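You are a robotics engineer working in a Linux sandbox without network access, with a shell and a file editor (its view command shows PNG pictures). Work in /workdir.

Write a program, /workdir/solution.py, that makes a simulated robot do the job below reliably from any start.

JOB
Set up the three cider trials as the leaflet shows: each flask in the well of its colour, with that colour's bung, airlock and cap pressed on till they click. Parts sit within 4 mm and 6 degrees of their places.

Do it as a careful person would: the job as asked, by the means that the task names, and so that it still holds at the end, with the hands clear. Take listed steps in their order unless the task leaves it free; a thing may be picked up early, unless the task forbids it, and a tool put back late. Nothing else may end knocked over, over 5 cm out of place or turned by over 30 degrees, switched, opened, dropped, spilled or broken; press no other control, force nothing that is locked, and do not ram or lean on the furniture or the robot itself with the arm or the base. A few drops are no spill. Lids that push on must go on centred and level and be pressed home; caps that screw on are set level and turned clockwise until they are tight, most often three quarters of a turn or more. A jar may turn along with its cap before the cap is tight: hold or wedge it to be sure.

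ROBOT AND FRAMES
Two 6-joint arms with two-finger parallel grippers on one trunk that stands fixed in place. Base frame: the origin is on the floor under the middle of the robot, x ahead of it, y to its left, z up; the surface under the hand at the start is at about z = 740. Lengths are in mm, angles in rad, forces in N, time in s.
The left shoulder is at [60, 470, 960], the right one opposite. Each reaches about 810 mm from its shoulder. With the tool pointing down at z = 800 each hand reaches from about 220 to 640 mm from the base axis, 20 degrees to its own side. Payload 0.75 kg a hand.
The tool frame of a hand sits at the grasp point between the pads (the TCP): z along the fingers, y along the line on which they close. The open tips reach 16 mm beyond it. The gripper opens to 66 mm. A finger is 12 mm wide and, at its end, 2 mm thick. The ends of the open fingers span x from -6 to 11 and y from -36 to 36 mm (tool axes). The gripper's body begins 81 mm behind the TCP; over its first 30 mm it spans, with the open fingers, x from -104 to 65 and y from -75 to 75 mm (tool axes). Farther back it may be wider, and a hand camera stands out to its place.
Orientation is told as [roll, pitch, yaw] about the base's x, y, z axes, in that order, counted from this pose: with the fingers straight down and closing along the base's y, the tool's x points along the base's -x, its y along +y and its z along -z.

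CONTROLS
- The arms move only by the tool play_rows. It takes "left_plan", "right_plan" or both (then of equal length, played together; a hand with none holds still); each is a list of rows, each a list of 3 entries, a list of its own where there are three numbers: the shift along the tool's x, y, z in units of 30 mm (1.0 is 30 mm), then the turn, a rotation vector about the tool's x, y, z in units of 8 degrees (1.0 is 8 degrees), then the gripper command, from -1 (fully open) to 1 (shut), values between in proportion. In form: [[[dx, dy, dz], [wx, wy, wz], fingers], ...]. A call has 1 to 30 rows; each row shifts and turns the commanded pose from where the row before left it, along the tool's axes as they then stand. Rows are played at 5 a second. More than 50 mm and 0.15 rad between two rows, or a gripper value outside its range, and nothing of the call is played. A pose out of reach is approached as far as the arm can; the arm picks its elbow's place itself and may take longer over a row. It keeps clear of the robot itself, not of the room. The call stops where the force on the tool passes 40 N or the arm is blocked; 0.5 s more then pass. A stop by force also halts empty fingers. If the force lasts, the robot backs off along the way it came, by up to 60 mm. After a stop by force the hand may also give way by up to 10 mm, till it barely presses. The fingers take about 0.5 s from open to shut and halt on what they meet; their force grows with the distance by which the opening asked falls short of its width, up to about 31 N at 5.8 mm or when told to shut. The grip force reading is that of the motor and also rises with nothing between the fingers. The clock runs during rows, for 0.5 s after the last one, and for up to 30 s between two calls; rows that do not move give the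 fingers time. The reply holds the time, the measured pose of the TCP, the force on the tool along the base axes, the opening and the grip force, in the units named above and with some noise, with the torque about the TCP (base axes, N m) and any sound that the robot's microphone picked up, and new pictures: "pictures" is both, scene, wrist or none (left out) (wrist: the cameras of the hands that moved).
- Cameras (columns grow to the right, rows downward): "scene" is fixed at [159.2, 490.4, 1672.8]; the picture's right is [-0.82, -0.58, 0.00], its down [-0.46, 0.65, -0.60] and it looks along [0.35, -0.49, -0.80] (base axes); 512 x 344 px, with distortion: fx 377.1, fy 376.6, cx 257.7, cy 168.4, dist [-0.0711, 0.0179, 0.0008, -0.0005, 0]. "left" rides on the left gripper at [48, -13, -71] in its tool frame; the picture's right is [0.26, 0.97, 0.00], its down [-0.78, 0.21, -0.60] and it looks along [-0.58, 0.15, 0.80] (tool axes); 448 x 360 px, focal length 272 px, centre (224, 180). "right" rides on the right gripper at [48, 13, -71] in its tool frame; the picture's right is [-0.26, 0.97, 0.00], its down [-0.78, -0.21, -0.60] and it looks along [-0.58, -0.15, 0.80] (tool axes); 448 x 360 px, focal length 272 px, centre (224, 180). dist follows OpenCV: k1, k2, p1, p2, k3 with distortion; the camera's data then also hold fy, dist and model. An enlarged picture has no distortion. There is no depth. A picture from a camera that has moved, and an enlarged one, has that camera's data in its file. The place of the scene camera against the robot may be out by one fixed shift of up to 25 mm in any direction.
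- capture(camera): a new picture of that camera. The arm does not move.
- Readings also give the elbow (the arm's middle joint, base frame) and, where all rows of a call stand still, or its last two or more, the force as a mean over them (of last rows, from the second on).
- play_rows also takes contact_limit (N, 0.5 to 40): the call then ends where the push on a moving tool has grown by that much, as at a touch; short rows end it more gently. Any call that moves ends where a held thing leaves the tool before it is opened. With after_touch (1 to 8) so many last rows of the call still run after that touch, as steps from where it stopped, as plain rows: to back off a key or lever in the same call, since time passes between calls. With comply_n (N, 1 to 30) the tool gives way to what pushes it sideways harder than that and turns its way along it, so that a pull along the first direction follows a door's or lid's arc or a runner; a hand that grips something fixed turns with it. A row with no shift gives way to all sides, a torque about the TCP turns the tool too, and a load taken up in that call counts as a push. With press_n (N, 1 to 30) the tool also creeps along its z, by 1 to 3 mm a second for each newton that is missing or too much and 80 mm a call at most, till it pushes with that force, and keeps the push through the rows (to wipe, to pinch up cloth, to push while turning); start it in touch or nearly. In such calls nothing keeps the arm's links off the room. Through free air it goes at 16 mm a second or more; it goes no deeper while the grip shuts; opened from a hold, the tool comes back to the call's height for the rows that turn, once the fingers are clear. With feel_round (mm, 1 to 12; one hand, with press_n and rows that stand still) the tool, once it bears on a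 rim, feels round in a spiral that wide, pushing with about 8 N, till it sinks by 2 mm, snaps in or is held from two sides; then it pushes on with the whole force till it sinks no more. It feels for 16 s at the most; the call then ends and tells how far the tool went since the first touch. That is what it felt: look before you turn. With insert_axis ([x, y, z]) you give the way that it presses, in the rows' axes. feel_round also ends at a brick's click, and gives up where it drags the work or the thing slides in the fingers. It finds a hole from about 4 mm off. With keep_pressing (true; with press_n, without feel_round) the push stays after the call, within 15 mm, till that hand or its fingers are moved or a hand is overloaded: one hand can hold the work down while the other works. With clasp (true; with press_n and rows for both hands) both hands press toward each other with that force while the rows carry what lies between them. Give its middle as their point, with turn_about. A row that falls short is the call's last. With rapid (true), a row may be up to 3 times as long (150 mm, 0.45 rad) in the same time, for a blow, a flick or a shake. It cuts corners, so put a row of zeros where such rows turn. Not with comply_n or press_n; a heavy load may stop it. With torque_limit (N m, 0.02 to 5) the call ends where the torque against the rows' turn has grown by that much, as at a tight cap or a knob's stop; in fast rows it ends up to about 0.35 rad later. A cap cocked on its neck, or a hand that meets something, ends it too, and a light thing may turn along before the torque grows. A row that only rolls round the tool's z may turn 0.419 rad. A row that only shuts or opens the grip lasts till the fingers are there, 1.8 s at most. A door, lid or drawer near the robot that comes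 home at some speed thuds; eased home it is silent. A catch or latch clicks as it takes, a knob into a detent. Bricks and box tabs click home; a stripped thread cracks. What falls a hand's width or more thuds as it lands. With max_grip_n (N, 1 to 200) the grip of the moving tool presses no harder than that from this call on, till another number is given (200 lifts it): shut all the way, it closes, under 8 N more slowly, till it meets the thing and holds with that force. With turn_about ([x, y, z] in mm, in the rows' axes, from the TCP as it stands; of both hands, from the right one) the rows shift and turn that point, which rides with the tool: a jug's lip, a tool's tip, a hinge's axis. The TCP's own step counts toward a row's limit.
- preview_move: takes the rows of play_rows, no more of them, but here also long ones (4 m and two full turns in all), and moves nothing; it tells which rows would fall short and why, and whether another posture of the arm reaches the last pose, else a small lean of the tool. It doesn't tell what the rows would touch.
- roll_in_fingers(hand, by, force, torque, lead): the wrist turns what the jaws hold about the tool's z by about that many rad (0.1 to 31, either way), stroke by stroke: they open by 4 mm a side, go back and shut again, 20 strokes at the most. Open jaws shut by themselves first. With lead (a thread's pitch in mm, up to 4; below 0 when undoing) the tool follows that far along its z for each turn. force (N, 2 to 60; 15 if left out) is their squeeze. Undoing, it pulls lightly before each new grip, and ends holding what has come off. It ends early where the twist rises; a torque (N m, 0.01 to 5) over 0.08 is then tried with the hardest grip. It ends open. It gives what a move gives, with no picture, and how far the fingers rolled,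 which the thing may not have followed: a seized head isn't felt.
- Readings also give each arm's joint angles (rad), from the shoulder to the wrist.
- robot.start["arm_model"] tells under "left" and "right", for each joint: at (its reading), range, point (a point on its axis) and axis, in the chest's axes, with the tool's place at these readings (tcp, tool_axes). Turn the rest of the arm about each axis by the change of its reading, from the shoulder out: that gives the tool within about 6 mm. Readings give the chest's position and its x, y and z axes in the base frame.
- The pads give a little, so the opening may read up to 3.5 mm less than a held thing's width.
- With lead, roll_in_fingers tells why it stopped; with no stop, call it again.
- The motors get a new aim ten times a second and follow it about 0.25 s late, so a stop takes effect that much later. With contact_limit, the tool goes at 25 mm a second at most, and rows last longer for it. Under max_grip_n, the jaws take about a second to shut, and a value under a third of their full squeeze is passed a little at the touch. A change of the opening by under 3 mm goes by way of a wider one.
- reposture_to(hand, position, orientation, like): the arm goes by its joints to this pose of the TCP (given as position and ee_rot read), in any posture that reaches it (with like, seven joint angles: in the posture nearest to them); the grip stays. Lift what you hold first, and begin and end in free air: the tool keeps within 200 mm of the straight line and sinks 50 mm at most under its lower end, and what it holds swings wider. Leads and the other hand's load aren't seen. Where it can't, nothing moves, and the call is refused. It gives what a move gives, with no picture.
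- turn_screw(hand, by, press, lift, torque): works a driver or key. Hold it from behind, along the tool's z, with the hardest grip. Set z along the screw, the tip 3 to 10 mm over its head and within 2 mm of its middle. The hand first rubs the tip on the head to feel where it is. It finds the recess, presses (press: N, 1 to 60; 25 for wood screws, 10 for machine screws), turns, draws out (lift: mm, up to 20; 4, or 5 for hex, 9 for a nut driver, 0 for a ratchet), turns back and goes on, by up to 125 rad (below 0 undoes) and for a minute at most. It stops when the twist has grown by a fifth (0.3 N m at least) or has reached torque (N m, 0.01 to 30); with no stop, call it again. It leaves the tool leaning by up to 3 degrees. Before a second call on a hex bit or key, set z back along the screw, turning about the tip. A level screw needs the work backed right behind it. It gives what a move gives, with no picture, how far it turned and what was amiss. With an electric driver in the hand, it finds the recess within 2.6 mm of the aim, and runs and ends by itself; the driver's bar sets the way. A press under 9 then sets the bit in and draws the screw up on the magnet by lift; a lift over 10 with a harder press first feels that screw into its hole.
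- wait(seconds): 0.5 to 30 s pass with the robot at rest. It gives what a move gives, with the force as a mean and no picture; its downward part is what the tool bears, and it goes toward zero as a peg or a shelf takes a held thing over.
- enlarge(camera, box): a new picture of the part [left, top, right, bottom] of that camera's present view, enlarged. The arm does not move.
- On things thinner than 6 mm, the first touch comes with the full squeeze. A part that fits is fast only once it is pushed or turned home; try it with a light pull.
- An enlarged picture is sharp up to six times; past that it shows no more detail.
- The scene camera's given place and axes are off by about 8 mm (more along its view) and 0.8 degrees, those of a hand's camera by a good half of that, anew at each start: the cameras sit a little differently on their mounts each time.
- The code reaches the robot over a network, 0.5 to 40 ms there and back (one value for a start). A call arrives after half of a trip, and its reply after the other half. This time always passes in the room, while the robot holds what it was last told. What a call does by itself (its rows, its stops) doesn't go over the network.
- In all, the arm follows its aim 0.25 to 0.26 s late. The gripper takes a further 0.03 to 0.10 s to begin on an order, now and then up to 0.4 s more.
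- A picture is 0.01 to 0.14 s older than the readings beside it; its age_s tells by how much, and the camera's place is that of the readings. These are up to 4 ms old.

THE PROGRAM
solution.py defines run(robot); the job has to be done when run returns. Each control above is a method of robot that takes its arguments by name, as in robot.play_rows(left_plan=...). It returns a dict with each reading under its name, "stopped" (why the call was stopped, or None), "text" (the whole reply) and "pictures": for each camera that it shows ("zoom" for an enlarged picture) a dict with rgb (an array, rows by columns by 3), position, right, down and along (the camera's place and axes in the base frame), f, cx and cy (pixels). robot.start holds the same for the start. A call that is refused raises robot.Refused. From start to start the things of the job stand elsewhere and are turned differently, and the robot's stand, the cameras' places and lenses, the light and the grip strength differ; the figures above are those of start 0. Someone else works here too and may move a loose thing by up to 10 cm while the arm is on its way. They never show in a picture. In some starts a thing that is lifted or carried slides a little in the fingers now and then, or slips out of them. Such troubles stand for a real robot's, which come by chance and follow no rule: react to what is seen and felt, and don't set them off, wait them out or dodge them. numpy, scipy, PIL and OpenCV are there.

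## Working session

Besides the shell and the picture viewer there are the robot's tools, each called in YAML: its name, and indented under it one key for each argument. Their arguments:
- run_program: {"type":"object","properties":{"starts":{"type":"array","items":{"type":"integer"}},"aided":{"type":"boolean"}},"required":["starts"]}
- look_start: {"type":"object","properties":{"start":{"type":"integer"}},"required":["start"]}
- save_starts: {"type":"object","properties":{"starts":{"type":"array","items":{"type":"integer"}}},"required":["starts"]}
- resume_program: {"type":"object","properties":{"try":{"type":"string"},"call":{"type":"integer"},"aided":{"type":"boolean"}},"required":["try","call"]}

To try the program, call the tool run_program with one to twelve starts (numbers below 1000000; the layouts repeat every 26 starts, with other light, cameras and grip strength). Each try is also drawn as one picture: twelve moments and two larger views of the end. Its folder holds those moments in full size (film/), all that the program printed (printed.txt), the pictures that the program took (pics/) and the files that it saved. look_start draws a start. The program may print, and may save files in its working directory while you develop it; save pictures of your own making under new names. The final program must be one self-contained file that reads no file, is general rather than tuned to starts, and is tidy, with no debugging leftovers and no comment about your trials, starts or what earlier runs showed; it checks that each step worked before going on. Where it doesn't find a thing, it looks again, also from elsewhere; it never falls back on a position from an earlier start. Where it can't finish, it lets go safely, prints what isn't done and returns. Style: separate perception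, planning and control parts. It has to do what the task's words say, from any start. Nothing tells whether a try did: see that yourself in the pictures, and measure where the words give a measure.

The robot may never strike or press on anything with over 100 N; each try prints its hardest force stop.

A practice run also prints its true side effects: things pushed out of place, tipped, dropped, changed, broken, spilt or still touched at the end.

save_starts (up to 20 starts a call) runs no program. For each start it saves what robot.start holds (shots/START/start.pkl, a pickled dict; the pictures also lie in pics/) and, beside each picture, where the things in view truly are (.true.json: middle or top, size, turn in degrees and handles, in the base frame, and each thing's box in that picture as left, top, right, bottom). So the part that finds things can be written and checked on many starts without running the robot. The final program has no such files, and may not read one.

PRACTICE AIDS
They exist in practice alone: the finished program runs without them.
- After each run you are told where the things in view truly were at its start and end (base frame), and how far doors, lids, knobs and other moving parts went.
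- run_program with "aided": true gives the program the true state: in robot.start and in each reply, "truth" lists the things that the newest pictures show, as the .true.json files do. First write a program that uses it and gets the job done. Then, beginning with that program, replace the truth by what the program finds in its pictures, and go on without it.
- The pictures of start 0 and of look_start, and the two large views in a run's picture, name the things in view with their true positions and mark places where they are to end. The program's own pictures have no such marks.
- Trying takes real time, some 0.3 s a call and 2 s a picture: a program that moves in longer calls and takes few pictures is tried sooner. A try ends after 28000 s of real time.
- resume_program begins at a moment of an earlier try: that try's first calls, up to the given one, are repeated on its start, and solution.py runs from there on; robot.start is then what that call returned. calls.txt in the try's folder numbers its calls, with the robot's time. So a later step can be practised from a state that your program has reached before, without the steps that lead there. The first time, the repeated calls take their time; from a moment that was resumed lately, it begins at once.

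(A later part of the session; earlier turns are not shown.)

```bash
cd /workdir; sed -n 1,215p src/c_world.py
```

```text
class Filter:
    """An iterated Kalman filter over blocks of numbers."""

    def __init__(self):
        self.x, self.cov = np.zeros(0), np.zeros((0, 0))

    def add(self, spread):
        block = np.arange(len(self.x), len(self.x) + len(spread))
        self.x = np.pad(self.x, (0, len(spread)))
        self.cov = np.pad(self.cov, (0, len(spread)))
        self.fade(block, 0.0, spread)
        return block

    def fade(self, block, keep, spread):
        """Keeps that share of what is known of a block and lets the rest start anew."""
        self.x[block] *= keep
        self.cov[block] *= keep
        self.cov[:, block] *= keep
        self.cov[block, block] += (1 - keep ** 2) * np.square(spread)

    def slopes(self, function, active, x):
        value = function(x)
        columns = []
        for index in active:
            moved = x.copy()
            moved[index] += 1e-4
            columns.append((function(moved) - value) / 1e-4)
        return value, np.column_stack(columns)

    def derive(self, block, function, active, spread):
        """Makes a block a function of the active numbers, plus fresh noise."""
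        value, slopes = self.slopes(function, active, self.x)
        step = np.eye(len(self.x))
        step[block] = 0
        step[np.ix_(block, active)] = slopes
        self.x[block] = value
        self.cov = step @ self.cov @ step.T
        self.cov[block, block] += np.square(spread)

    def update(self, residuals, active, gate=np.inf):
        """Takes in whitened residuals unless they contradict what is known by more than the gate."""
        prior = self.cov[np.ix_(active, active)]
        weight = np.linalg.inv(prior)
        change, x = np.zeros(len(active)), self.x.copy()
        for _ in range(3):
            value, slopes = self.slopes(residuals, active, x)
            posterior = np.linalg.inv(weight + slopes.T @ slopes)
            change = posterior @ slopes.T @ (slopes @ change - value)
            x[active] = self.x[active] + change
        if change @ weight @ change > gate:
            return False
        gain = self.cov[:, active] @ weight
        self.x += gain @ change
        self.cov += gain @ (posterior - prior) @ gain.T
        self.cov = (self.cov + self.cov.T) / 2
        return True


@dataclass
class ArmState:
    """What an arm's motors read, and the mass that it carries."""
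    q: np.ndarray
    opening: float
    torques: np.ndarray


class ArmModel:
    """Where a hand and its camera truly are, given the readings and the filter's numbers."""

    DRIFT = np.array([1.3, 1.3, 1.3, 0.25 * DEG, 0.25 * DEG, 0.25 * DEG])

    def __init__(self, kinematics, lens, mount, estimate):
        self.kinematics, self.lens, self.nominal_mount, self.estimate = kinematics, lens, mount, estimate
        self.gains = np.ones(3)
        self.offsets = estimate.add(np.array([0.6, 0.6, 0.8, 2.5, 2.5, 2.5]) * DEG)
        self.flex = estimate.add([1e-5, 0.002, 0.002, 0.012, 0.012, 1e-5])
        self.drift = estimate.add(self.DRIFT)
        self.fingers = estimate.add([1.0, 1.0, 1.0])
        self.mounting = estimate.add([4, 4, 4, 0.4 * DEG, 0.4 * DEG, 0.4 * DEG])
        self.numbers = np.arange(self.offsets[0], self.mounting[-1] + 1)
        self.state = None

    def take(self, state):
        """Takes a new reading; the part of the error that no joint explains fades with travel."""
        if self.state is not None:
            travel = np.abs(state.q - self.state.q).sum() / 1.2
            travel += np.abs(state.torques - self.state.torques).sum() / 8
            self.estimate.fade(self.drift, np.exp(-travel), self.DRIFT)
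        self.state = state

    def tool(self, x=None):
        x, state = self.estimate.x if x is None else x, self.state
        pose = self.kinematics.forward(state.q + x[self.offsets] + x[self.flex] * state.torques)
        drift = x[self.drift]
        return make_pose(transform(pose, x[self.fingers]) + drift[:3], rotation(drift[3:]) @ pose[:3, :3])

    def mount(self, x=None):
        change = (self.estimate.x if x is None else x)[self.mounting]
        return make_pose(self.nominal_mount[:3, 3] + change[:3], rotation(change[3:]) @ self.nominal_mount[:3, :3])

    def camera(self, x=None):
        return self.tool(x) @ self.mount(x)

    def posture(self, tools):
        """True postures for the poses; NaN where the arm should not go."""
        q = self.kinematics.solve(tools)
        return np.where(self.kinematics.allows(q - self.estimate.x[self.offsets])[..., None], q, np.nan)

    def reading_for(self, tools, load):
        """The joint readings with which the hand will truly be at the poses."""
        x = self.estimate.x
        axes = rotation(-x[self.drift][3:]) @ tools[..., :3, :3]
        q = self.kinematics.solve(make_pose(tools[..., :3, 3] - x[self.drift][:3] - axes @ x[self.fingers], axes))
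        return q - x[self.offsets] - x[self.flex] * self.kinematics.gravity(q, load)


@dataclass(eq=False)
class Thing:
    """A thing of the job. Its place is None (unknown), "table", "stack" or the hand that holds it."""
    kind: str
    colour: str
    numbers: np.ndarray
    base: np.ndarray = None
    place: str = None
    last_seen: np.ndarray = None
    trust: int = 0
    clicked: bool = False

    @property
    def shape(self):
        return SHAPES[self.kind]

    @property
    def is_fast(self):
        return self.clicked and self.place == "stack"

    def __str__(self):
        return f"{self.colour} {self.kind}"


class World:
    """All that is known of the arms and the things, kept up to date from the pictures."""

    def __init__(self, start):
        self.estimate = Filter()
        self.arms = {}
        for hand in HANDS:
            kinematics = Kinematics(start["arm_model"][hand], np.array(start["chest position"]))
            data = start["pictures"][hand]
            axes = Rotation.from_matrix(np.column_stack([data["right"], data["down"], data["along"]]))
            mount = inverse(read_pose(start, hand)) @ make_pose(data["position"], axes.as_matrix())
            self.arms[hand] = ArmModel(kinematics, Lens(data), mount, self.estimate)
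        names = [(kind, colour) for kind in ("well",) + STACK for colour in COLOURS] + [("stand", "wood")]
        self.things = {name: Thing(*name, self.estimate.add(np.ones(5))) for name in names}
        self.leaflet = None

    # ---- where things are

    def known(self, *kinds):
        return [t for t in self.things.values() if t.place and (not kinds or t.kind in kinds)]

    def held_by(self, hand):
        return next((t for t in self.things.values() if t.place == hand), None)

    def load(self, hand):
        held = self.held_by(hand)
        return held.shape.mass if held else 0.0

    def carried_skin(self, hand):
        """Points on what a hand holds, in its tool frame."""
        held = self.held_by(hand)
        return transform(self.local_pose(held), held.shape.skin) if held else np.zeros((0, 3))

    def support(self, thing):
        """The thing on which this one is to sit."""
        return self.things[(("well",) + STACK)[STACK.index(thing.kind)], thing.colour]

    def local_pose(self, thing, x=None):
        return nudged(thing.base, (self.estimate.x if x is None else x)[thing.numbers])

    def pose(self, thing, x=None):
        if thing.is_fast:
            return self.seat(thing, x)
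        local = self.local_pose(thing, x)
        return self.arms[thing.place].tool(x) @ local if thing.place in HANDS else local

    def numbers(self, thing):
        """The filter's numbers on which the thing's pose depends."""
        if thing.is_fast:
            return self.numbers(self.support(thing))
        return np.union1d(thing.numbers, self.arms[thing.place].numbers) if thing.place in HANDS else thing.numbers

    def seat(self, thing, x=None):
        """The pose of the thing when it is home, on its support or where that is to be."""
        below = self.support(thing)
        under = self.pose(below, x) if below.kind == "well" or below.place == "stack" else self.seat(below, x)
        return make_pose(transform(under, UP * SEAT_HEIGHT[thing.kind]), under[:3, :3])

    def off_seat(self, thing):
        return self.pose(thing)[:3, 3] - self.seat(thing)[:3, 3]

    def mark_centre(self, thing):
        return transform(self.pose(thing), thing.shape.marks[-1].mean(axis=0))

    def solids_of(self, thing, pose=None):
        pose = self.pose(thing) if pose is None else pose
        return [solid.at(pose) for solid in thing.shape.body]

    def rack(self):
        wells = [self.pose(well)[:3, 3] for well in self.known("well")]
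        if len(wells) < 2:
            return []
        axes = turn_z(azimuth_of(wells[-1] - wells[-2]))
        sides = (-RACK_REACH, RACK_REACH)
        around = box(sides, sides, (-RACK_HEIGHT, -1.5)) @ axes.T
```

```bash
cd /workdir; cat src/e_control.py src/f_skills.py
```

```text
# ======================================================================================
# Control
# ======================================================================================

class Setback(Exception):
    """A step did not work out; it may be tried again."""


class Arm:
    """Moves one arm. Its aim, the commanded posture, runs ahead of the joints by their sag and friction."""

    OWN_SAG = np.array([0, 3.6, 1.5, 28, 5.9, 0]) * 1e-3
    LOAD_SAG = np.array([0, 4.7, 6.0, 60, 19, 0]) * 1e-3
    FRICTION = np.array([4.5, 1.3, 3.3, 1.3, 1.5, 4.0]) * 1e-3
    FRICTION_PER_TORQUE = np.array([0, 1.6, 0.7, 0, 0, 0]) * 1e-3
    WHOLE_STEPS = box(range(-11, 12), range(-11, 12), range(-28, 29))

    def __init__(self, robot, hand):
        self.robot, self.world, self.hand = robot, robot.world, hand
        self.model = self.world.arms[hand]
        self.kinematics = self.model.kinematics
        self.aim, self.borne, self.fingers = None, 0.0, -1.0

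    @property
    def q(self):
        return self.model.state.q

    @property
    def opening(self):
        return self.model.state.opening

    def read(self, reply):
        q = self.kinematics.solve(read_pose(reply, self.hand))
        rough = self.kinematics.from_reading(reply[f"{self.hand}_joint angles"])
        if not np.abs(q - rough).max() < 0.03:
            q = rough
        if self.aim is None:
            self.aim = self.aim_at_rest(q, self.borne)
        self.model.take(ArmState(q, reply[f"{self.hand}_opening"], self.kinematics.gravity(q, self.borne)))

    # ---- the joints' softness

    def aim_at_rest(self, q, load):
        """The aim that would hold the posture if there were no friction."""
        own = self.kinematics.gravity(q, 0.0)
        return q - self.OWN_SAG * own - self.LOAD_SAG * (self.kinematics.gravity(q, load) - own)

    def friction(self, q):
        """How far the aim must run ahead of each joint before that moves."""
        return self.FRICTION + self.FRICTION_PER_TORQUE * np.abs(self.kinematics.gravity(q, self.borne))

    def lag(self):
        return self.aim - self.aim_at_rest(self.q, self.borne)

    def drop_model_error(self):
        """In free air the lag lies within the friction; what goes beyond is an error of the model."""
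        lag, friction = self.lag(), self.friction(self.q)
        self.aim = self.aim - lag + lag.clip(-friction, friction)

    # ---- rows

    def row(self, step=np.eye(4)):
        return [(step[:3, 3] / 30).tolist(), (rotation_vector(step) / (8 * DEG)).tolist(), self.fingers]

    def rows_through(self, aims):
        poses, rows = self.kinematics.forward(aims), []
        for before, after in zip(poses, poses[1:]):
            step = inverse(before) @ after
            parts = int(max(norm(step[:3, 3]) / 48, norm(rotation_vector(step)) / 0.145)) + 1
            stations = [blend(before, after, share) for share in np.linspace(0, 1, parts + 1)]
            rows += [self.row(inverse(a) @ b) for a, b in zip(stations, stations[1:])]
        return rows + [self.row()]

    def play(self, aims):
        """Takes the aim through these, and notices if the arm is stopped or a held thing is gone."""
        aims = np.array([self.aim, *aims])
        if np.isnan(aims).any():
            raise Setback(f"the {self.hand} hand cannot reach that far")
        rows = self.rows_through(aims)
        for part in np.array_split(np.arange(len(rows)), -(-len(rows) // 30)):
            reply = self.robot.call("play_rows", **{f"{self.hand}_plan": [rows[i] for i in part]}, pictures="none")
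            held = self.world.held_by(self.hand)
            if held and self.opening < 5:
                self.world.lost(held)
                self.borne, self.aim = 0.0, self.aim_at_rest(self.q, 0.0)
                raise Setback(f"the {held} slipped out of the fingers")
            if reply["stopped"]:
                self.aim = self.aim_at_rest(self.q, self.borne)
                raise Setback(f"the {self.hand} hand was stopped: {reply['stopped']}")
        self.aim = aims[-1]

    def set_opening(self, opening):
        self.fingers = float(np.clip(1 - 2 * opening / FULL_OPENING, -1, 1))
        self.play([])

    # ---- moves by the joints

    def follow(self, path, push=None):
        """Goes through joint readings: in free air, or in touch and bearing down with the push."""
        lag, aims = self.lag(), []
        self.borne = self.world.load(self.hand) - (push or 0) / GRAVITY
        for before, q in zip([self.q, *path], path):
            lag = np.clip(lag + 6 * (q - before), -self.friction(q), self.friction(q))
            aims.append(self.aim_at_rest(q, self.borne) + lag)
        self.play(aims)
        if push is None:
            self.drop_model_error()

    def paced(self, start, poses, pace):
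        """Joint readings from the start through true poses, at most pace mm apart, eased in and out."""
        corners = np.vstack([start, self.model.reading_for(np.array(poses), self.world.load(self.hand))])
        if np.isnan(corners).any():
            raise Setback(f"the {self.hand} hand cannot reach that far")
        effort = np.cumsum([0, *(self.kinematics.efforts(corners, lever=300) + 1e-6)])
        count = int(effort[-1] / pace) + 1
        speed = np.convolve(np.ones(count), np.ones(3 if count > 2 else 1))
        stations = np.cumsum(speed) / speed.sum() * effort[-1]
        return [*np.column_stack([np.interp(stations, effort, joint) for joint in corners.T])]

    def travel(self, legs):
        """Goes along the legs of a path; each is a row of true postures."""
        path, pace = [self.q], 30 if self.world.held_by(self.hand) else 45
        for leg in legs:
            path += self.paced(path[-1], self.kinematics.forward(leg[1:]), pace)
        self.follow(path[1:])

    def slide(self, goal, push=None):
        """Goes straight to a true pose."""
        start = self.model.tool()
        count = int(norm(goal[:3, 3] - start[:3, 3]) / 25) + 1
        self.follow(self.paced(self.q, [blend(start, goal, (i + 1) / count) for i in range(count)], pace=12), push)

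    def rise(self, height):
        self.slide(shifted(self.model.tool(), UP * height))

    def relax(self):
        """Stops pushing and stops bearing, and stays where it is."""
        self.borne = 0.0
        self.play([self.aim_at_rest(self.q, 0.0)])

    # ---- fine moves

    def nudge(self, point, shift, tolerance):
        """Shifts a point of the tool a little.

        The robot rounds its commands, turns too coarsely for this. So the command is only shifted, by those
        whole millimetres with which the joints, given their friction, should bring the point nearest.
        """
        kinematics, friction = self.kinematics, self.friction(self.q)
        places = kinematics.forward(self.q + 1e-4 * np.eye(7, 6))[:, :3] @ [*point, 1]
        slopes = (places[:6] - places[6]) / 1e-4 / tolerance
        aims, lag, moved, count = [self.aim], self.lag(), np.zeros(6), int(norm(shift) / 5) + 1
        for share in np.arange(1, count + 1) / count:
            options = kinematics.solve(shifted(kinematics.forward(aims[-1]), self.WHOLE_STEPS))
            pulls = lag + options - aims[-1]
            lags = pulls.clip(-friction, friction)
            misses = (moved + pulls - lags) @ slopes - share * shift / tolerance
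            doubts = (0.15 * (lags - lag.clip(-friction, friction))) ** 2 @ (slopes ** 2).sum(axis=1)
            best = np.nan_to_num((misses ** 2).sum(axis=1) + doubts, nan=np.inf).argmin()
            aims.append(options[best])
            lag, moved = lags[best], moved + pulls[best] - lags[best]
        self.play(aims[1:])

    def settle(self, point, target, tolerance):
        """Nudges a point of the tool through free air till it is within the tolerance of the target."""
        def miss():
            return target - transform(self.model.tool(), point)

        for attempt in range(5):
            if norm(miss() / tolerance) < 1 or attempt and miss()[2] < -6:
                break
            self.nudge(point, miss(), tolerance)
            self.drop_model_error()
        if norm(miss() / tolerance) > 2.5:
            raise Setback(f"the {self.hand} hand does not get where it is sent")


class Robot:
    """The two arms and their cameras; every reply goes into the world model."""

    def __init__(self, robot, world):
        self.robot, self.world = robot, world
        self.arms = {hand: Arm(self, hand) for hand in HANDS}
        self.read(robot.start)

    def read(self, reply):
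        for hand, arm in self.arms.items():
            if f"{hand}_position" in reply:
                arm.read(reply)
        if re.search("snap|click", str(reply.get("heard"))):
            self.world.heard_click()

    def call(self, control, **arguments):
        try:
            reply = getattr(self.robot, control)(**arguments)
        except self.robot.Refused as refusal:
            raise Setback(f"{control} was refused: {refusal}") from refusal
        self.read(reply)
        return reply

    def picture(self, hand, window=None):
        """A new picture of a hand's camera, or an enlarged one of a window of its view."""
        if window is None:
            data = self.call("capture", camera=hand)["pictures"][hand]
        else:
            data = self.call("enlarge", camera=hand, box=window)["pictures"]["zoom"]
        return Picture(hand, data, {name: arm.state for name, arm in self.world.arms.items()})
class Skills:
    """What the hands can do: go somewhere, look, search, take a thing, set it down, press it home."""

    PUSHES = {"flask": (0, 0, 0, 7), "part": (0, 2, 4, 7, 10, 13, 16, 20, 24)}
    MOUTH_TOLERANCE = np.array([1.0, 1.0, 2.5])

    def __init__(self, robot):
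        self.world = World(robot.start)
        self.robot = Robot(robot, self.world)
        self.planner = Planner(self.world)
        self.arms = self.robot.arms

    # ---- moving

    def go(self, hand, q):
        """Takes an arm to a posture on a free path; the other arm gives way if it must."""
        path = None if self.planner.in_the_way(hand, q) else self.planner.route(hand, q)
        if path is None:
            self.park(other(hand))
            path = self.planner.route(hand, q)
        self.travel(hand, path)

    def park(self, hand):
        """Takes an arm out of the way; if the other one bars that, the other one goes first."""
        parking = self.planner.parking(hand)
        if np.abs(self.arms[hand].q - parking).max() > 0.15:
            path = self.planner.route(hand, parking)
            if path is None:
                self.travel(other(hand), self.planner.route(other(hand), self.planner.parking(other(hand))))
            self.travel(hand, path or self.planner.route(hand, parking))

    def travel(self, hand, path):
        if path is None:
            raise Setback(f"the {hand} hand has no free path")
        self.arms[hand].travel(path)

    # ---- looking

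    def look_closely(self, hand, things, margin=9):
        """Takes a picture that is enlarged around the things; tells which of them were seen."""
        marks = np.vstack([transform(self.world.pose(thing), mark) for thing in things for mark in thing.shape.marks])
        window = self.planner.window(hand, (marks[:, None] + box(*[(-margin, margin)] * 3)).reshape(-1, 3))
        return self.world.observe(self.robot.picture(hand, window), things)

    def look_around(self, hand):
        """Takes a whole picture, and a closer one of each patch that may be a missing thing."""
        picture = self.robot.picture(hand)
        seen = self.world.observe(picture)
        for thing in [thing for thing in seen if not thing.place and thing.kind in STACK]:
            for hint in self.world.candidates(thing, picture)[:1]:
                window = self.planner.window(hand, transform(hint.pose, thing.shape.skin * 1.5))
                if window and hint.match > 0.45:
                    seen.update(self.world.observe(self.robot.picture(hand, window), [thing]))
        return seen

    def survey(self):
        """Calibrates the cameras and finds the rack, the leaflet and the loose things."""
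        for hand in HANDS:
            self.arms[hand].set_opening(FULL_OPENING)
            self.park(hand)
        search, pictures = Search(self.planner, list(self.world.things.values())), []
        for hand in HANDS:
            for _ in range(6):
                self.go(*search.next_view([hand]))
                pictures.append(self.robot.picture(hand))
            self.world.calibrate_camera([picture for picture in pictures if picture.hand == hand])
        wells = [self.world.things["well", colour] for colour in COLOURS]
        self.world.review(pictures * 2, wells)
        self.world.locate_leaflet(pictures)
        while not (self.world.leaflet and all(well.place for well in wells)) and (view := search.next_view(HANDS)):
            self.go(*view)
            pictures.append(self.robot.picture(view[0]))
            self.world.observe(pictures[-1], wells)
            self.world.locate_leaflet(pictures)
        for well in self.world.known("well"):
            well.place = "stack"
        self.world.review(pictures)
        self.search(search)

    def search(self, search):
        """Looks from one new place after another till nothing is missing or nothing is left unseen."""
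        while any(not thing.place for thing in search.chances) and (view := search.next_view(HANDS)):
            self.go(*view)
            self.look_around(view[0])

    def find(self, thing):
        """Searches for the thing if it is missing, and for any flask that could be knocked over."""
        missing = [t for t in self.world.things.values()
                   if not t.place and (t is thing or t.kind == "flask" and t.last_seen is not None)]
        if missing:
            self.search(Search(self.planner, missing))
        if not thing.place:
            raise Setback(f"the {thing} is nowhere to be seen")

    # ---- taking

    def approach(self, thing, plan):
        """Looks at the thing with the hand that is to take it, and plans anew from what it sees."""
        checked_by = None
        for _ in range(6):
            self.find(thing)
            transfer = plan(thing)
            if not transfer or transfer.take.hand == checked_by:
                return transfer
            hand, q = transfer.take.hand, transfer.take.q
            if self.planner.in_the_way(hand, q):
                self.park(other(hand))
            view = dict(elevations=(25, 50), distance=230) if thing.kind == "flask" else dict(elevations=(45, 85))
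            path = self.planner.path_to_view(hand, [thing], q, **view)
            if path:
                self.travel(hand, path)
                seen = self.look_around(hand)[thing]
                if thing.place and not (self.look_closely(hand, [thing])[thing] or seen):
                    self.world.lost(thing)
            checked_by = hand if thing.place else None
        raise Setback(f"the {thing} could not be made out")

    def take(self, thing, stance):
        """Comes down on the thing, grips it and lifts it."""
        hand, arm = stance.hand, self.arms[stance.hand]
        first = self.world.pose(thing)

        def above(height):
            return shifted(self.world.pose(thing) @ inverse(first) @ stance.tool, UP * height)

        arm.set_opening(stance.opening)
        self.go(hand, arm.kinematics.solve(above(40)))
        self.make_sure_of(thing, hand, first)
        arm.slide(above(14))
        self.make_sure_of(thing, hand, first)
        arm.settle(TIP_CENTRE, transform(above(0), TIP_CENTRE), np.array([2.0, 2.0, 1.5]))
        arm.set_opening(0)
        width = arm.opening
        if not -5 < width - stance.grip.width < 2.5:
            arm.set_opening(stance.opening)
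            raise Setback(f"the fingers shut to {width:.0f} mm and not on the {thing}")
        self.world.grasped(thing, hand)
        if thing.kind == "flask" and (nearer := self.planner.drawn_in(thing)) is not None:
            arm.slide(nearer)
        arm.rise(45)

    def make_sure_of(self, thing, hand, pose):
        """A last look at a thing that is about to be taken."""
        if self.world.share_in_sight(thing, hand) > 0.3:
            seen = self.world.observe(self.robot.picture(hand), [thing])[thing]
            if seen is False or norm(self.world.pose(thing)[:3, 3] - pose[:3, 3]) > 10:
                raise Setback(f"the {thing} is not where it was")

    # ---- bringing

    def tool_for(self, thing, pose, height=0.0):
        """The tool's pose that puts a held thing's foot and axis that high over the pose, with the least turn."""
        now = self.world.pose(thing)
        goal = make_pose(pose[:3, 3] + UP * height, shortest_turn(now[:3, 2], pose[:3, 2]) @ now[:3, :3])
        return goal @ inverse(self.world.local_pose(thing))

    def over_seat(self, thing, height):
        return self.tool_for(thing, self.world.seat(thing), height)

    def carry(self, thing, stance, height):
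        """Brings a held thing to that height over the stance, and sees how it lies in the fingers."""
        hand = stance.hand
        self.go(hand, self.arms[hand].kinematics.solve(shifted(stance.tool, UP * height)))
        self.world.may_have_slid(thing, 2, 3 * DEG)
        if thing.kind in PARTS and self.world.share_in_sight(thing, hand) > 0.3:
            self.sight_held(hand, [thing])

    def sight_held(self, hand, things):
        """Looks at a held thing, the first one given, and more widely if it has slid."""
        if self.look_closely(hand, things)[things[0]] is False:
            self.world.may_have_slid(things[0], 6, 10 * DEG)
            self.look_closely(hand, things, margin=25)

    def landmarks(self, thing):
        """A held thing, and the part of its stack that shows best where it is to go."""
        support = self.world.support(thing)
        return [thing, self.world.support(support) if support.kind == "airlock" else support]

    def watch(self, thing):
        """Looks at a held thing and its stack from two sides with the other hand's camera."""
        watcher, pair, across = other(thing.place), self.landmarks(thing), None
        for _ in range(2):
            path = self.planner.path_to_view(watcher, pair, across=across, elevations=(10, 40), distance=250)
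            if path is None:
                break
            self.travel(watcher, path)
            self.look_around(watcher)
            self.sight_held(watcher, pair)
            eye = self.arms[watcher].model.camera()[:3, 3]
            across = turn_z(azimuth_of(self.world.mark_centre(thing) - eye))[:, 0]

    def glance(self, thing):
        """One more look by the other hand's camera from where it is."""
        watcher = other(thing.place)
        if self.world.share_in_sight(thing, watcher) > 0.3:
            self.sight_held(watcher, self.landmarks(thing))

    def line_up(self, thing):
        """Brings a held thing's foot just over the mouth into which it is to go."""
        arm, depth = self.arms[thing.place], SEAT_DEPTH[thing.kind]
        arm.slide(self.over_seat(thing, depth + 16))
        self.watch(thing)
        arm.slide(self.over_seat(thing, depth + 9))
        self.world.may_have_slid(thing, 0.5, 0.5 * DEG)
        self.glance(thing)
        arm.settle(self.foot(thing), self.world.seat(thing)[:3, 3] + (depth + 4.5) * UP, self.MOUTH_TOLERANCE)

    def foot(self, thing):
        return self.world.local_pose(thing)[:3, 3]

    def press(self, thing):
        """Lowers a lined-up thing into its seat and bears down, harder and harder; tells whether it is home."""
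        arm, depth = self.arms[thing.place], SEAT_DEPTH[thing.kind]
        arm.nudge(self.foot(thing), (depth - 6) * UP - self.world.off_seat(thing), self.MOUTH_TOLERANCE)
        for push in self.PUSHES["flask" if thing.kind == "flask" else "part"]:
            height = self.world.off_seat(thing)[2]
            if thing.clicked or height > depth - 3.5 and push > 2:
                break
            arm.slide(self.over_seat(thing, max(height - 8, -1)), push)
        arm.relax()
        if thing.kind == "flask":
            self.world.may_have_slid(thing, 2, DEG)
            self.glance(thing)
            return self.world.off_seat(thing)[2] < 4
        self.world.may_have_shifted(thing.colour)
        return thing.clicked

    def put_home(self, thing, stance):
        """Puts a held thing into its seat and lets go of it there."""
        depth = SEAT_DEPTH[thing.kind]
        self.carry(thing, stance, depth + 30)
        for _ in range(3):
            self.line_up(thing)
            if self.press(thing):
                return self.let_go(thing, "stack", stance.opening)
            self.arms[stance.hand].rise(depth + 16 - self.world.off_seat(thing)[2])
            self.world.may_have_slid(thing, 2, 3 * DEG)
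        raise Setback(f"the {thing} does not go home")

    def set_down(self, thing, stance):
        """Leaves a held thing on the table."""
        arm = self.arms[stance.hand]
        self.carry(thing, stance, 40)
        arm.slide(self.tool_for(thing, stance.pose, 10))
        arm.slide(self.tool_for(thing, stance.pose, -2), push=1.5 + GRAVITY * thing.shape.mass)
        arm.relax()
        self.let_go(thing, "table", stance.opening)

    def let_go(self, thing, place, opening):
        arm = self.arms[thing.place]
        self.world.released(thing, place)
        arm.set_opening(opening)
        arm.rise(45)
        arm.set_opening(FULL_OPENING)
```

```bash
cd /workdir; cat src/g_job.py; cat dev/sim1.py dev/why2.py dev/full.py dev/rec.py dev/ed.py
```

```text
# ======================================================================================
# The job
# ======================================================================================

class Job:
    """The leaflet's steps: all flasks, then all bungs, all airlocks and all caps."""

    TRIES = 7

    def __init__(self, robot):
        self.skills = Skills(robot)
        self.world, self.planner = self.skills.world, self.skills.planner
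        self.steps = [self.world.things[kind, colour] for kind in STACK for colour in COLOURS]
        self.reasons = {}

    def do(self):
        self.persist(self.skills.survey)
        for part in self.steps[len(COLOURS):]:
            if part.place and self.world.things["well", part.colour].place:
                self.persist(self.bring_forward, part)
        for thing in self.steps:
            if self.world.support(thing).place == "stack":
                self.persist(self.install, thing)

    def persist(self, action, *things):
        """Repeats an action till it goes through, or gives it up."""
        for _ in range(self.TRIES):
            try:
                return action(*things)
            except Setback as setback:
                self.reasons.update(dict.fromkeys(things, str(setback)))
                for hand in HANDS:
                    with contextlib.suppress(Setback):
                        self.back_off(hand)

    def back_off(self, hand):
        """Lifts a hand that is close to anything, without pulling out what has clicked home."""
        arm, held = self.skills.arms[hand], self.world.held_by(hand)
        if held and held.clicked:
            arm.relax()
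            self.skills.let_go(held, "stack", arm.opening + 2 * FINGER_GAP)
        if not self.planner.is_clear(hand):
            arm.rise(45)
        if not held and arm.opening < FULL_OPENING - 3:
            arm.set_opening(FULL_OPENING)

    def empty_hands(self):
        for thing in filter(None, map(self.world.held_by, HANDS)):
            stance = self.planner.put_away(thing)
            if not stance:
                raise Setback(f"there is no place to leave the {thing}")
            self.skills.set_down(thing, stance)

    def bring_forward(self, part):
        """Moves a part that the stacks would stand in the way of."""
        self.empty_hands()
        if transfer := self.skills.approach(part, self.planner.early_transfer):
            self.skills.take(part, transfer.take)
            self.skills.set_down(part, transfer.bring)

    def install(self, thing):
        """Takes a thing to its seat, by way of the table if it needs another hand or grip."""
        self.empty_hands()
        if thing.place == "stack":
            return
        for _ in range(3):
            transfer = self.skills.approach(thing, self.planner.next_transfer)
            if not transfer:
                break
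            self.skills.take(thing, transfer.take)
            if transfer.final:
                return self.skills.put_home(thing, transfer.bring)
            self.skills.set_down(thing, transfer.bring)
        raise Setback(f"no hand can bring the {thing} to its place")

    def finish(self):
        """Takes the hands away and tells what is not done."""
        self.persist(self.empty_hands)
        for hand in HANDS:
            with contextlib.suppress(Setback):
                self.skills.park(hand)
        undone = [thing for thing in self.steps if thing.place != "stack"]
        for thing in undone:
            print(f"Not done: the {thing} is not in place; {self.reasons.get(thing, 'what it goes on is not there')}.")
        if not undone:
            print("The three trials are set up.")


def run(robot):
    job = Job(robot)
    try:
        job.do()
    finally:
        job.finish()
# offline planner test: a perfect robot, the world set from the truth, no pictures
exec(open('/workdir/dev/load.py').read())
import traceback
st=load_log('007_start0')[0][2] if not os.path.exists('/workdir/dev/st0.pkl') else pickle.load(open('/workdir/dev/st0.pkl','rb')); pickle.dump(st,open('/workdir/dev/st0.pkl','wb'))
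CACHE=pickle.load(open('/workdir/dev/layouts.pkl','rb'))
class F:
    Refused=ValueError
    def __init__(s): s.start=st; s.k={h:Kinematics(st['arm_model'][h],np.array(st['chest position'])) for h in HANDS}; s.T={h:read_pose(st,h) for h in HANDS}; s.n=0; s.calls=0; s.op={h:66 for h in HANDS}
    def play_rows(s,**k):
        r=dict(stopped=None,text=''); s.calls+=1
        for h in HANDS:
            for d,w,g in k.get(h+'_plan',[]): s.T[h]=s.T[h]@make_pose(np.array(d)*30,rotation(np.array(w)*8*DEG)); s.n+=1; s.op[h]=max((1-g)*33,s.width)
            r[h+'_position']=s.T[h][:3,3]; r[h+'_ee_rot']=Rotation.from_matrix(s.T[h][:3,:3]@FINGERS_DOWN).as_euler('xyz'); q=np.zeros(7); q[Kinematics.JOINTS]=s.k[h].solve(s.T[h])*s.k[h].signs
            r[h+'_joint angles']=q; r[h+'_opening']=s.op[h]; r[h+'_force']=[0,0,0]
            held=s.world.held_by(h)
            if held and held.kind!='flask' and norm(s.world.off_seat(held))<2: r['heard']='snap'
        return r
Arm.OWN_SAG=Arm.LOAD_SAG=Arm.FRICTION_PER_TORQUE=np.zeros(6); Arm.FRICTION=np.zeros(6)+1e-6; Arm.WHOLE_STEPS=box(range(-5,6),range(-5,6),range(-6,7))
Skills.look_closely=lambda s,h,ts,**k:dict.fromkeys(ts,True); Skills.look_around=lambda s,h:dict.fromkeys(s.world.things.values(),True); Skills.make_sure_of=lambda *a:None
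OUT=[]
def tr(cls,name,f):
    g=getattr(cls,name)
    def h(s,*a,**k):
        f(s,*a,**k)
        try: return g(s,*a,**k)
        except Setback as e:
            if not getattr(e,'n',0): OUT.append(f'!{e}'); e.n=1
            raise
    setattr(cls,name,h)
def _take(s,t,stn): R.width=stn.grip.width; OUT.append(f'{t.colour[0]}{t.kind[0]}{stn.hand[0].upper()}{stn.cost:.1f}')
tr(Skills,'take',_take); tr(Skills,'set_down',lambda s,t,x:OUT.append(f'>T{x.cost:.1f}')); tr(Skills,'put_home',lambda s,t,x:OUT.append(f'>{x.cost:.1f}')); tr(Job,'install',lambda *a:0); tr(Job,'bring_forward',lambda *a:0)
_ptv=Planner.path_to_view
def ptv(s,h,ts,*a,**k):
    r=_ptv(s,h,ts,*a,**k)
    if r is None: OUT.append('(noview%d)'%len(ts))
    return r
Planner.path_to_view=ptv
_di=Planner.drawn_in
def di(s,f):
    r=_di(s,f)
    if r is not None: OUT.append('(drag)')
    return r
Planner.drawn_in=di
def setup(world,L):
    for k,(P) in L['things'].items():
        t=world.things[k]; t.place='stack' if k[0]=='well' else 'table'; t.base=P; t.trust=3; world.estimate.fade(t.numbers,0,[1,1,.4,.004,.004])
    world.leaflet=Solid(L['leaflet'])
if __name__=='__main__':
  for n in map(int,sys.argv[1:]):
    R=F(); R.width=0; job=Job(R); R.world=job.world; setup(job.world,CACHE[n]); OUT.clear(); t0=time.time()
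    def sv(s=job.skills):
        for h in HANDS: s.park(h)
    job.skills.survey=sv
    try: job.do(); job.finish()
    except Exception: traceback.print_exc()
    print(n,f'{time.time()-t0:.0f}s',R.calls,R.n,' '.join(OUT).replace(' >','>'),flush=True)
exec(open('/workdir/dev/sim1.py').read().split("if __name__")[0])
from collections import Counter
for n in sorted(CACHE):
    R=F(); job=Job(R); w=job.world; setup(w,CACHE[n]); pl=job.planner
    for th in w.known(*PARTS):
        room=pl.room(without=[th]); S=Site(w,th.kind,w.pose(th),room)
        st_=[s for h in HANDS for i in range(len(S.grips)) if (s:=S.stance(h,i))]
        if not st_ or min(s.cost for s in st_)>2.5:
            P=w.pose(th); c=transform(P,UP*th.shape.height/2)
            print(n,th,c[:2].round(),'az',round(azimuth_of(P[:3,2])/DEG),'reach',[round(norm((c-w.arms[h].kinematics.shoulder)[:2])) for h in HANDS],'ik',[int(np.isfinite(S.costs[h]).sum()) for h in HANDS],'ok',len(st_),min([s.cost for s in st_],default=None),'leaflet gap',w.leaflet.distance(transform(P,th.shape.skin)).min().round())
import traceback
def wrap(cls,name,before=None,after=None):
    f=getattr(cls,name)
    def g(s,*a,**k):
        if before: before(s,*a,**k)
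        try: r=f(s,*a,**k)
        except Setback as e:
            if not getattr(e,'noted',0): note(f'[{len(REC.log)-1}] SETBACK in {name}:',e); e.noted=1; STAT.append(f'{len(REC.log)-1}:{e}')
            raise
        if after: after(s,r,*a,**k)
        return r
    setattr(cls,name,g)
STAT=[]
def _inst(s,t):
    note(f'=== install {t} t={time.time()-T0:.0f}s'); checkpoint(s.skills,REC,f'{len(REC.log)-1}_{t.colour}_{t.kind}')
wrap(Job,'install',_inst); wrap(Job,'bring_forward'); wrap(Skills,'set_down',lambda s,t,st:(note(f'set_down {t} at {st.pose[:3,3].round()}'),STAT.append(f'relay {t.colour[0]}{t.kind[0]}')))
wrap(Skills,'survey',None,lambda s,r:(note('survey',sum(n in('capture','enlarge') for n,_,_ in REC.log),f'{time.time()-T0:.0f}s',errors(s.world,REC.truth),s.world.leaflet is not None),checkpoint(s,REC,'survey')))
wrap(Skills,'take',lambda s,t,st:note(f'take {t} {st.hand} cost {st.cost:.2f} open {st.opening:.0f} at {st.pose[:3,3].round()} z {st.tool[:3,2]}'))
wrap(Skills,'put_home',lambda s,t,st:note(f'put_home {t} cost {st.cost:.2f} open {st.opening:.0f} z {st.tool[:3,2]}'))
wrap(Skills,'press',None,lambda s,r,t:(note(f'press {t} {r} {s.world.off_seat(t)}'),r or STAT.append(f'{len(REC.log)-1}:noclick {t}')))
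trace(Robot,'call',lambda s,r,c,**k:'') if 0 else None
_call=Robot.call
def _c(s,c,**k):
    r=_call(s,c,**k)
    if r.get('heard') or r.get('stopped'): note(f'[{len(REC.log)-1}] heard {r.get("heard")} stopped {r.get("stopped")}')
    return r
Robot.call=_c
_run=run
def run(robot):
    global REC,T0
    REC=robot=Recorder(robot); T0=time.time()
    try: _run(robot)
    except Exception: note(traceback.format_exc()); STAT.append('CRASH')
    finally:
        print(f'{time.time()-T0:.0f}s',len(robot.log),'calls;',' | '.join(x[:48] for x in STAT)[:900])
        note(f'END {time.time()-T0:.0f}s cpu {time.process_time():.0f}s',len(robot.log),'calls;',' | '.join(STAT)); robot.save()
import pickle, time
np.set_printoptions(suppress=True,precision=2,linewidth=200)
class Recorder:
    def __init__(s,robot):
        s._r=robot; s.start=robot.start; s.Refused=robot.Refused; s.log=[]; s.truth={}; s.f=open('log.pkl','wb'); s.add('start',{},robot.start); s.log[0]=('start',{},robot.start)
    def add(s,name,k,r):
        for t in r.get('truth') or []: s.truth[t['name']]=t
        pickle.dump((name,k,r),s.f); s.f.flush(); s.log.append((name,None,None)); s.last=r if 'left_position' in r else s.last
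    def __getattr__(s,name):
        def f(**k):
            r=getattr(s._r,name)(**k); s.add(name,k,r); return r
        return f
    def save(s): s.f.close()
NAMES={'sweet cider flask':('flask','red'),'sharp cider flask':('flask','green'),'bitter cider flask':('flask','blue'),'airlock stand':('stand','wood')}
for _k in ('bung','airlock','cap'):
    for _c in COLOURS: NAMES[f'{_c} {_k}']=(_k,_c)
def note(*a):
    print(*a,file=open('notes.txt','a'))
def errors(world,truth):
    out=[]
    for n,t in truth.items():
        if n not in NAMES: continue
        th=world.things[NAMES[n]]
        if not th.place: out.append(f'{th}:MISSING'); continue
        P=world.pose(th); c=transform(P,UP*th.shape.height/2); e=c-t['centre']; s=f'{th.colour[0]}{th.kind[0]}:{norm(e):.0f}'
        if th.kind=='airlock' and t['tilt']>45: s+=f'@{(azimuth_of(P[:3,2])/DEG-t["yaw"]+180)%180-90:.0f}'
        out.append(s)
    return ' '.join(out)
def freeze(o):
    "plain-data snapshot of a world"
    w=o
    return dict(x=w.estimate.x.copy(),cov=w.estimate.cov.copy(),leaflet=None if w.leaflet is None else w.leaflet.corners,
        things={k:{a:b for a,b in vars(t).items()} for k,t in w.things.items()},
        arms={h:dict(gains=a.gains,state=dict(vars(a.state))) for h,a in w.arms.items()})
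def thaw(w,d):
    w.estimate.x,w.estimate.cov=d['x'].copy(),d['cov'].copy(); w.leaflet=None if d['leaflet'] is None else Solid(d['leaflet'])
    for k,t in d['things'].items(): vars(w.things[k]).update(t)
    for h,a in d['arms'].items(): w.arms[h].gains=a['gains']; w.arms[h].state=ArmState(**a['state'])
    return w
def rel_err(world,truth,thing):
    "estimated and true offset of a thing's middle from its support's"
    def name(t): return next((n for n,k in NAMES.items() if k==(t.kind,t.colour)),None)
    def mid(t): return transform(world.pose(t),UP*t.shape.height/2)
    s=world.support(thing); t=truth.get(name(thing)); u=truth.get(name(s))
    out=f'{thing}: est-true {mid(thing)-t["centre"]} tilt est {angle_between(world.pose(thing)[:3,2],UP)/DEG:.1f} true {t["tilt"]} over seat {world.pose(thing)[:3,3]-world.seat(thing)[:3,3]}' if t else ''
    if t and u: out+=f' true rel {np.array(t["centre"])-u["centre"]} est rel {mid(thing)-mid(s)}'
    return out
def checkpoint(sk,robot,name,**extra):
    pickle.dump(dict(world=freeze(sk.world),arms={h:(a.aim,a.fingers,a.borne) for h,a in sk.arms.items()},start=vars(robot).get('first') or robot.log[0][2],**extra),open(f'cp_{name}.pkl','wb'))
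    note('CHECKPOINT',name,'after call',len(robot.log)-1)
def trace(cls,name,fmt):
    f=getattr(cls,name)
    def g(s,*a,**k):
        r=f(s,*a,**k); note(f'[{len(REC.log)-1}]',fmt(s,r,*a,**k)); return r
    setattr(cls,name,g)
def off(s,goal):
    T=s.model.tool(); return f'{T[:3,3]-goal[:3,3]} {rotation_vector(T@inverse(goal))/DEG}'
def F(s): return np.array(REC.last[s.hand+'_force'])
trace(Arm,'slide',lambda s,r,goal,push=None:f'slide {s.hand} off {off(s,goal)} F {F(s)} push {push}')
trace(Arm,'travel',lambda s,r,ps,**k:f'travel {s.hand} n={len(ps)} to {s.model.tool()[:3,3].round()} z {s.model.tool()[:3,2]} off {off(s,s.kinematics.forward(ps[-1][-1]))}')
trace(Arm,'set_opening',lambda s,r,o,**k:f'open {s.hand} {o:.0f} -> {s.opening}')
trace(Arm,'relax',lambda s,r:f'relax {s.hand} F {F(s)}')
_nudge=Arm.nudge
def _n(s,point,shift,tol):
    a=transform(s.model.tool(),point); _nudge(s,point,shift,tol); note(f'[{len(REC.log)-1}] nudge {s.hand} {shift} miss {transform(s.model.tool(),point)-a-shift} F {F(s)}')
Arm.nudge=_n
trace(Skills,'look_closely',lambda s,r,h,ts,**k:f'close {h} '+' | '.join(f'{t}={v}' for t,v in r.items())+'  '+(rel_err(s.world,REC.truth,ts[0]) if ts[0].place and ts[0].kind in STACK and s.world.support(ts[0]).place else ''))
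trace(Skills,'look_around',lambda s,r,h:f'around {h} '+' '.join(f'{t.colour[0]}{t.kind[0]}{"+" if v else "-"}' for t,v in r.items() if v is not None))
def resume(robot,path):
    cp=pickle.load(open(path,'rb'))
    now=robot.start; robot.first=cp['start']; robot.start=cp['start']
    sk=Skills(robot); thaw(sk.world,cp['world'])
    for h,(lag,f,*b) in cp['arms'].items(): sk.arms[h].aim,sk.arms[h].fingers,sk.arms[h].borne=lag,f,(b or [0.0])[0]
    robot.start=now; sk.robot.read(now)
    return sk,cp
def said(r):
    "the reply's text without the routine readings"
    return ' / '.join(l for l in r['text'].split('\n') if not any(l.startswith(p) for p in ('left_','right_','chest','clock')))[:400]
class Ed:
    def __init__(s,n): import glob; s.p=glob.glob(f'/workdir/src/{n}_*.py')[0] if len(n)==1 else n; s.s=open(s.p).read()
    def __enter__(s): return s
    def __exit__(s,t,*a):
        if t is None: open(s.p,'w').write(s.s)
    def rep(s,old,new):
        assert s.s.count(old)==1,(s.s.count(old),old); s.s=s.s.replace(old,new)
    def all(s,old,new):
        assert old in s.s,old; s.s=s.s.replace(old,new)
    def between(s,a,b,new):
        i=s.s.index(a); j=s.s.index(b,i) if b else len(s.s); s.s=s.s[:i]+new+s.s[j:]
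```

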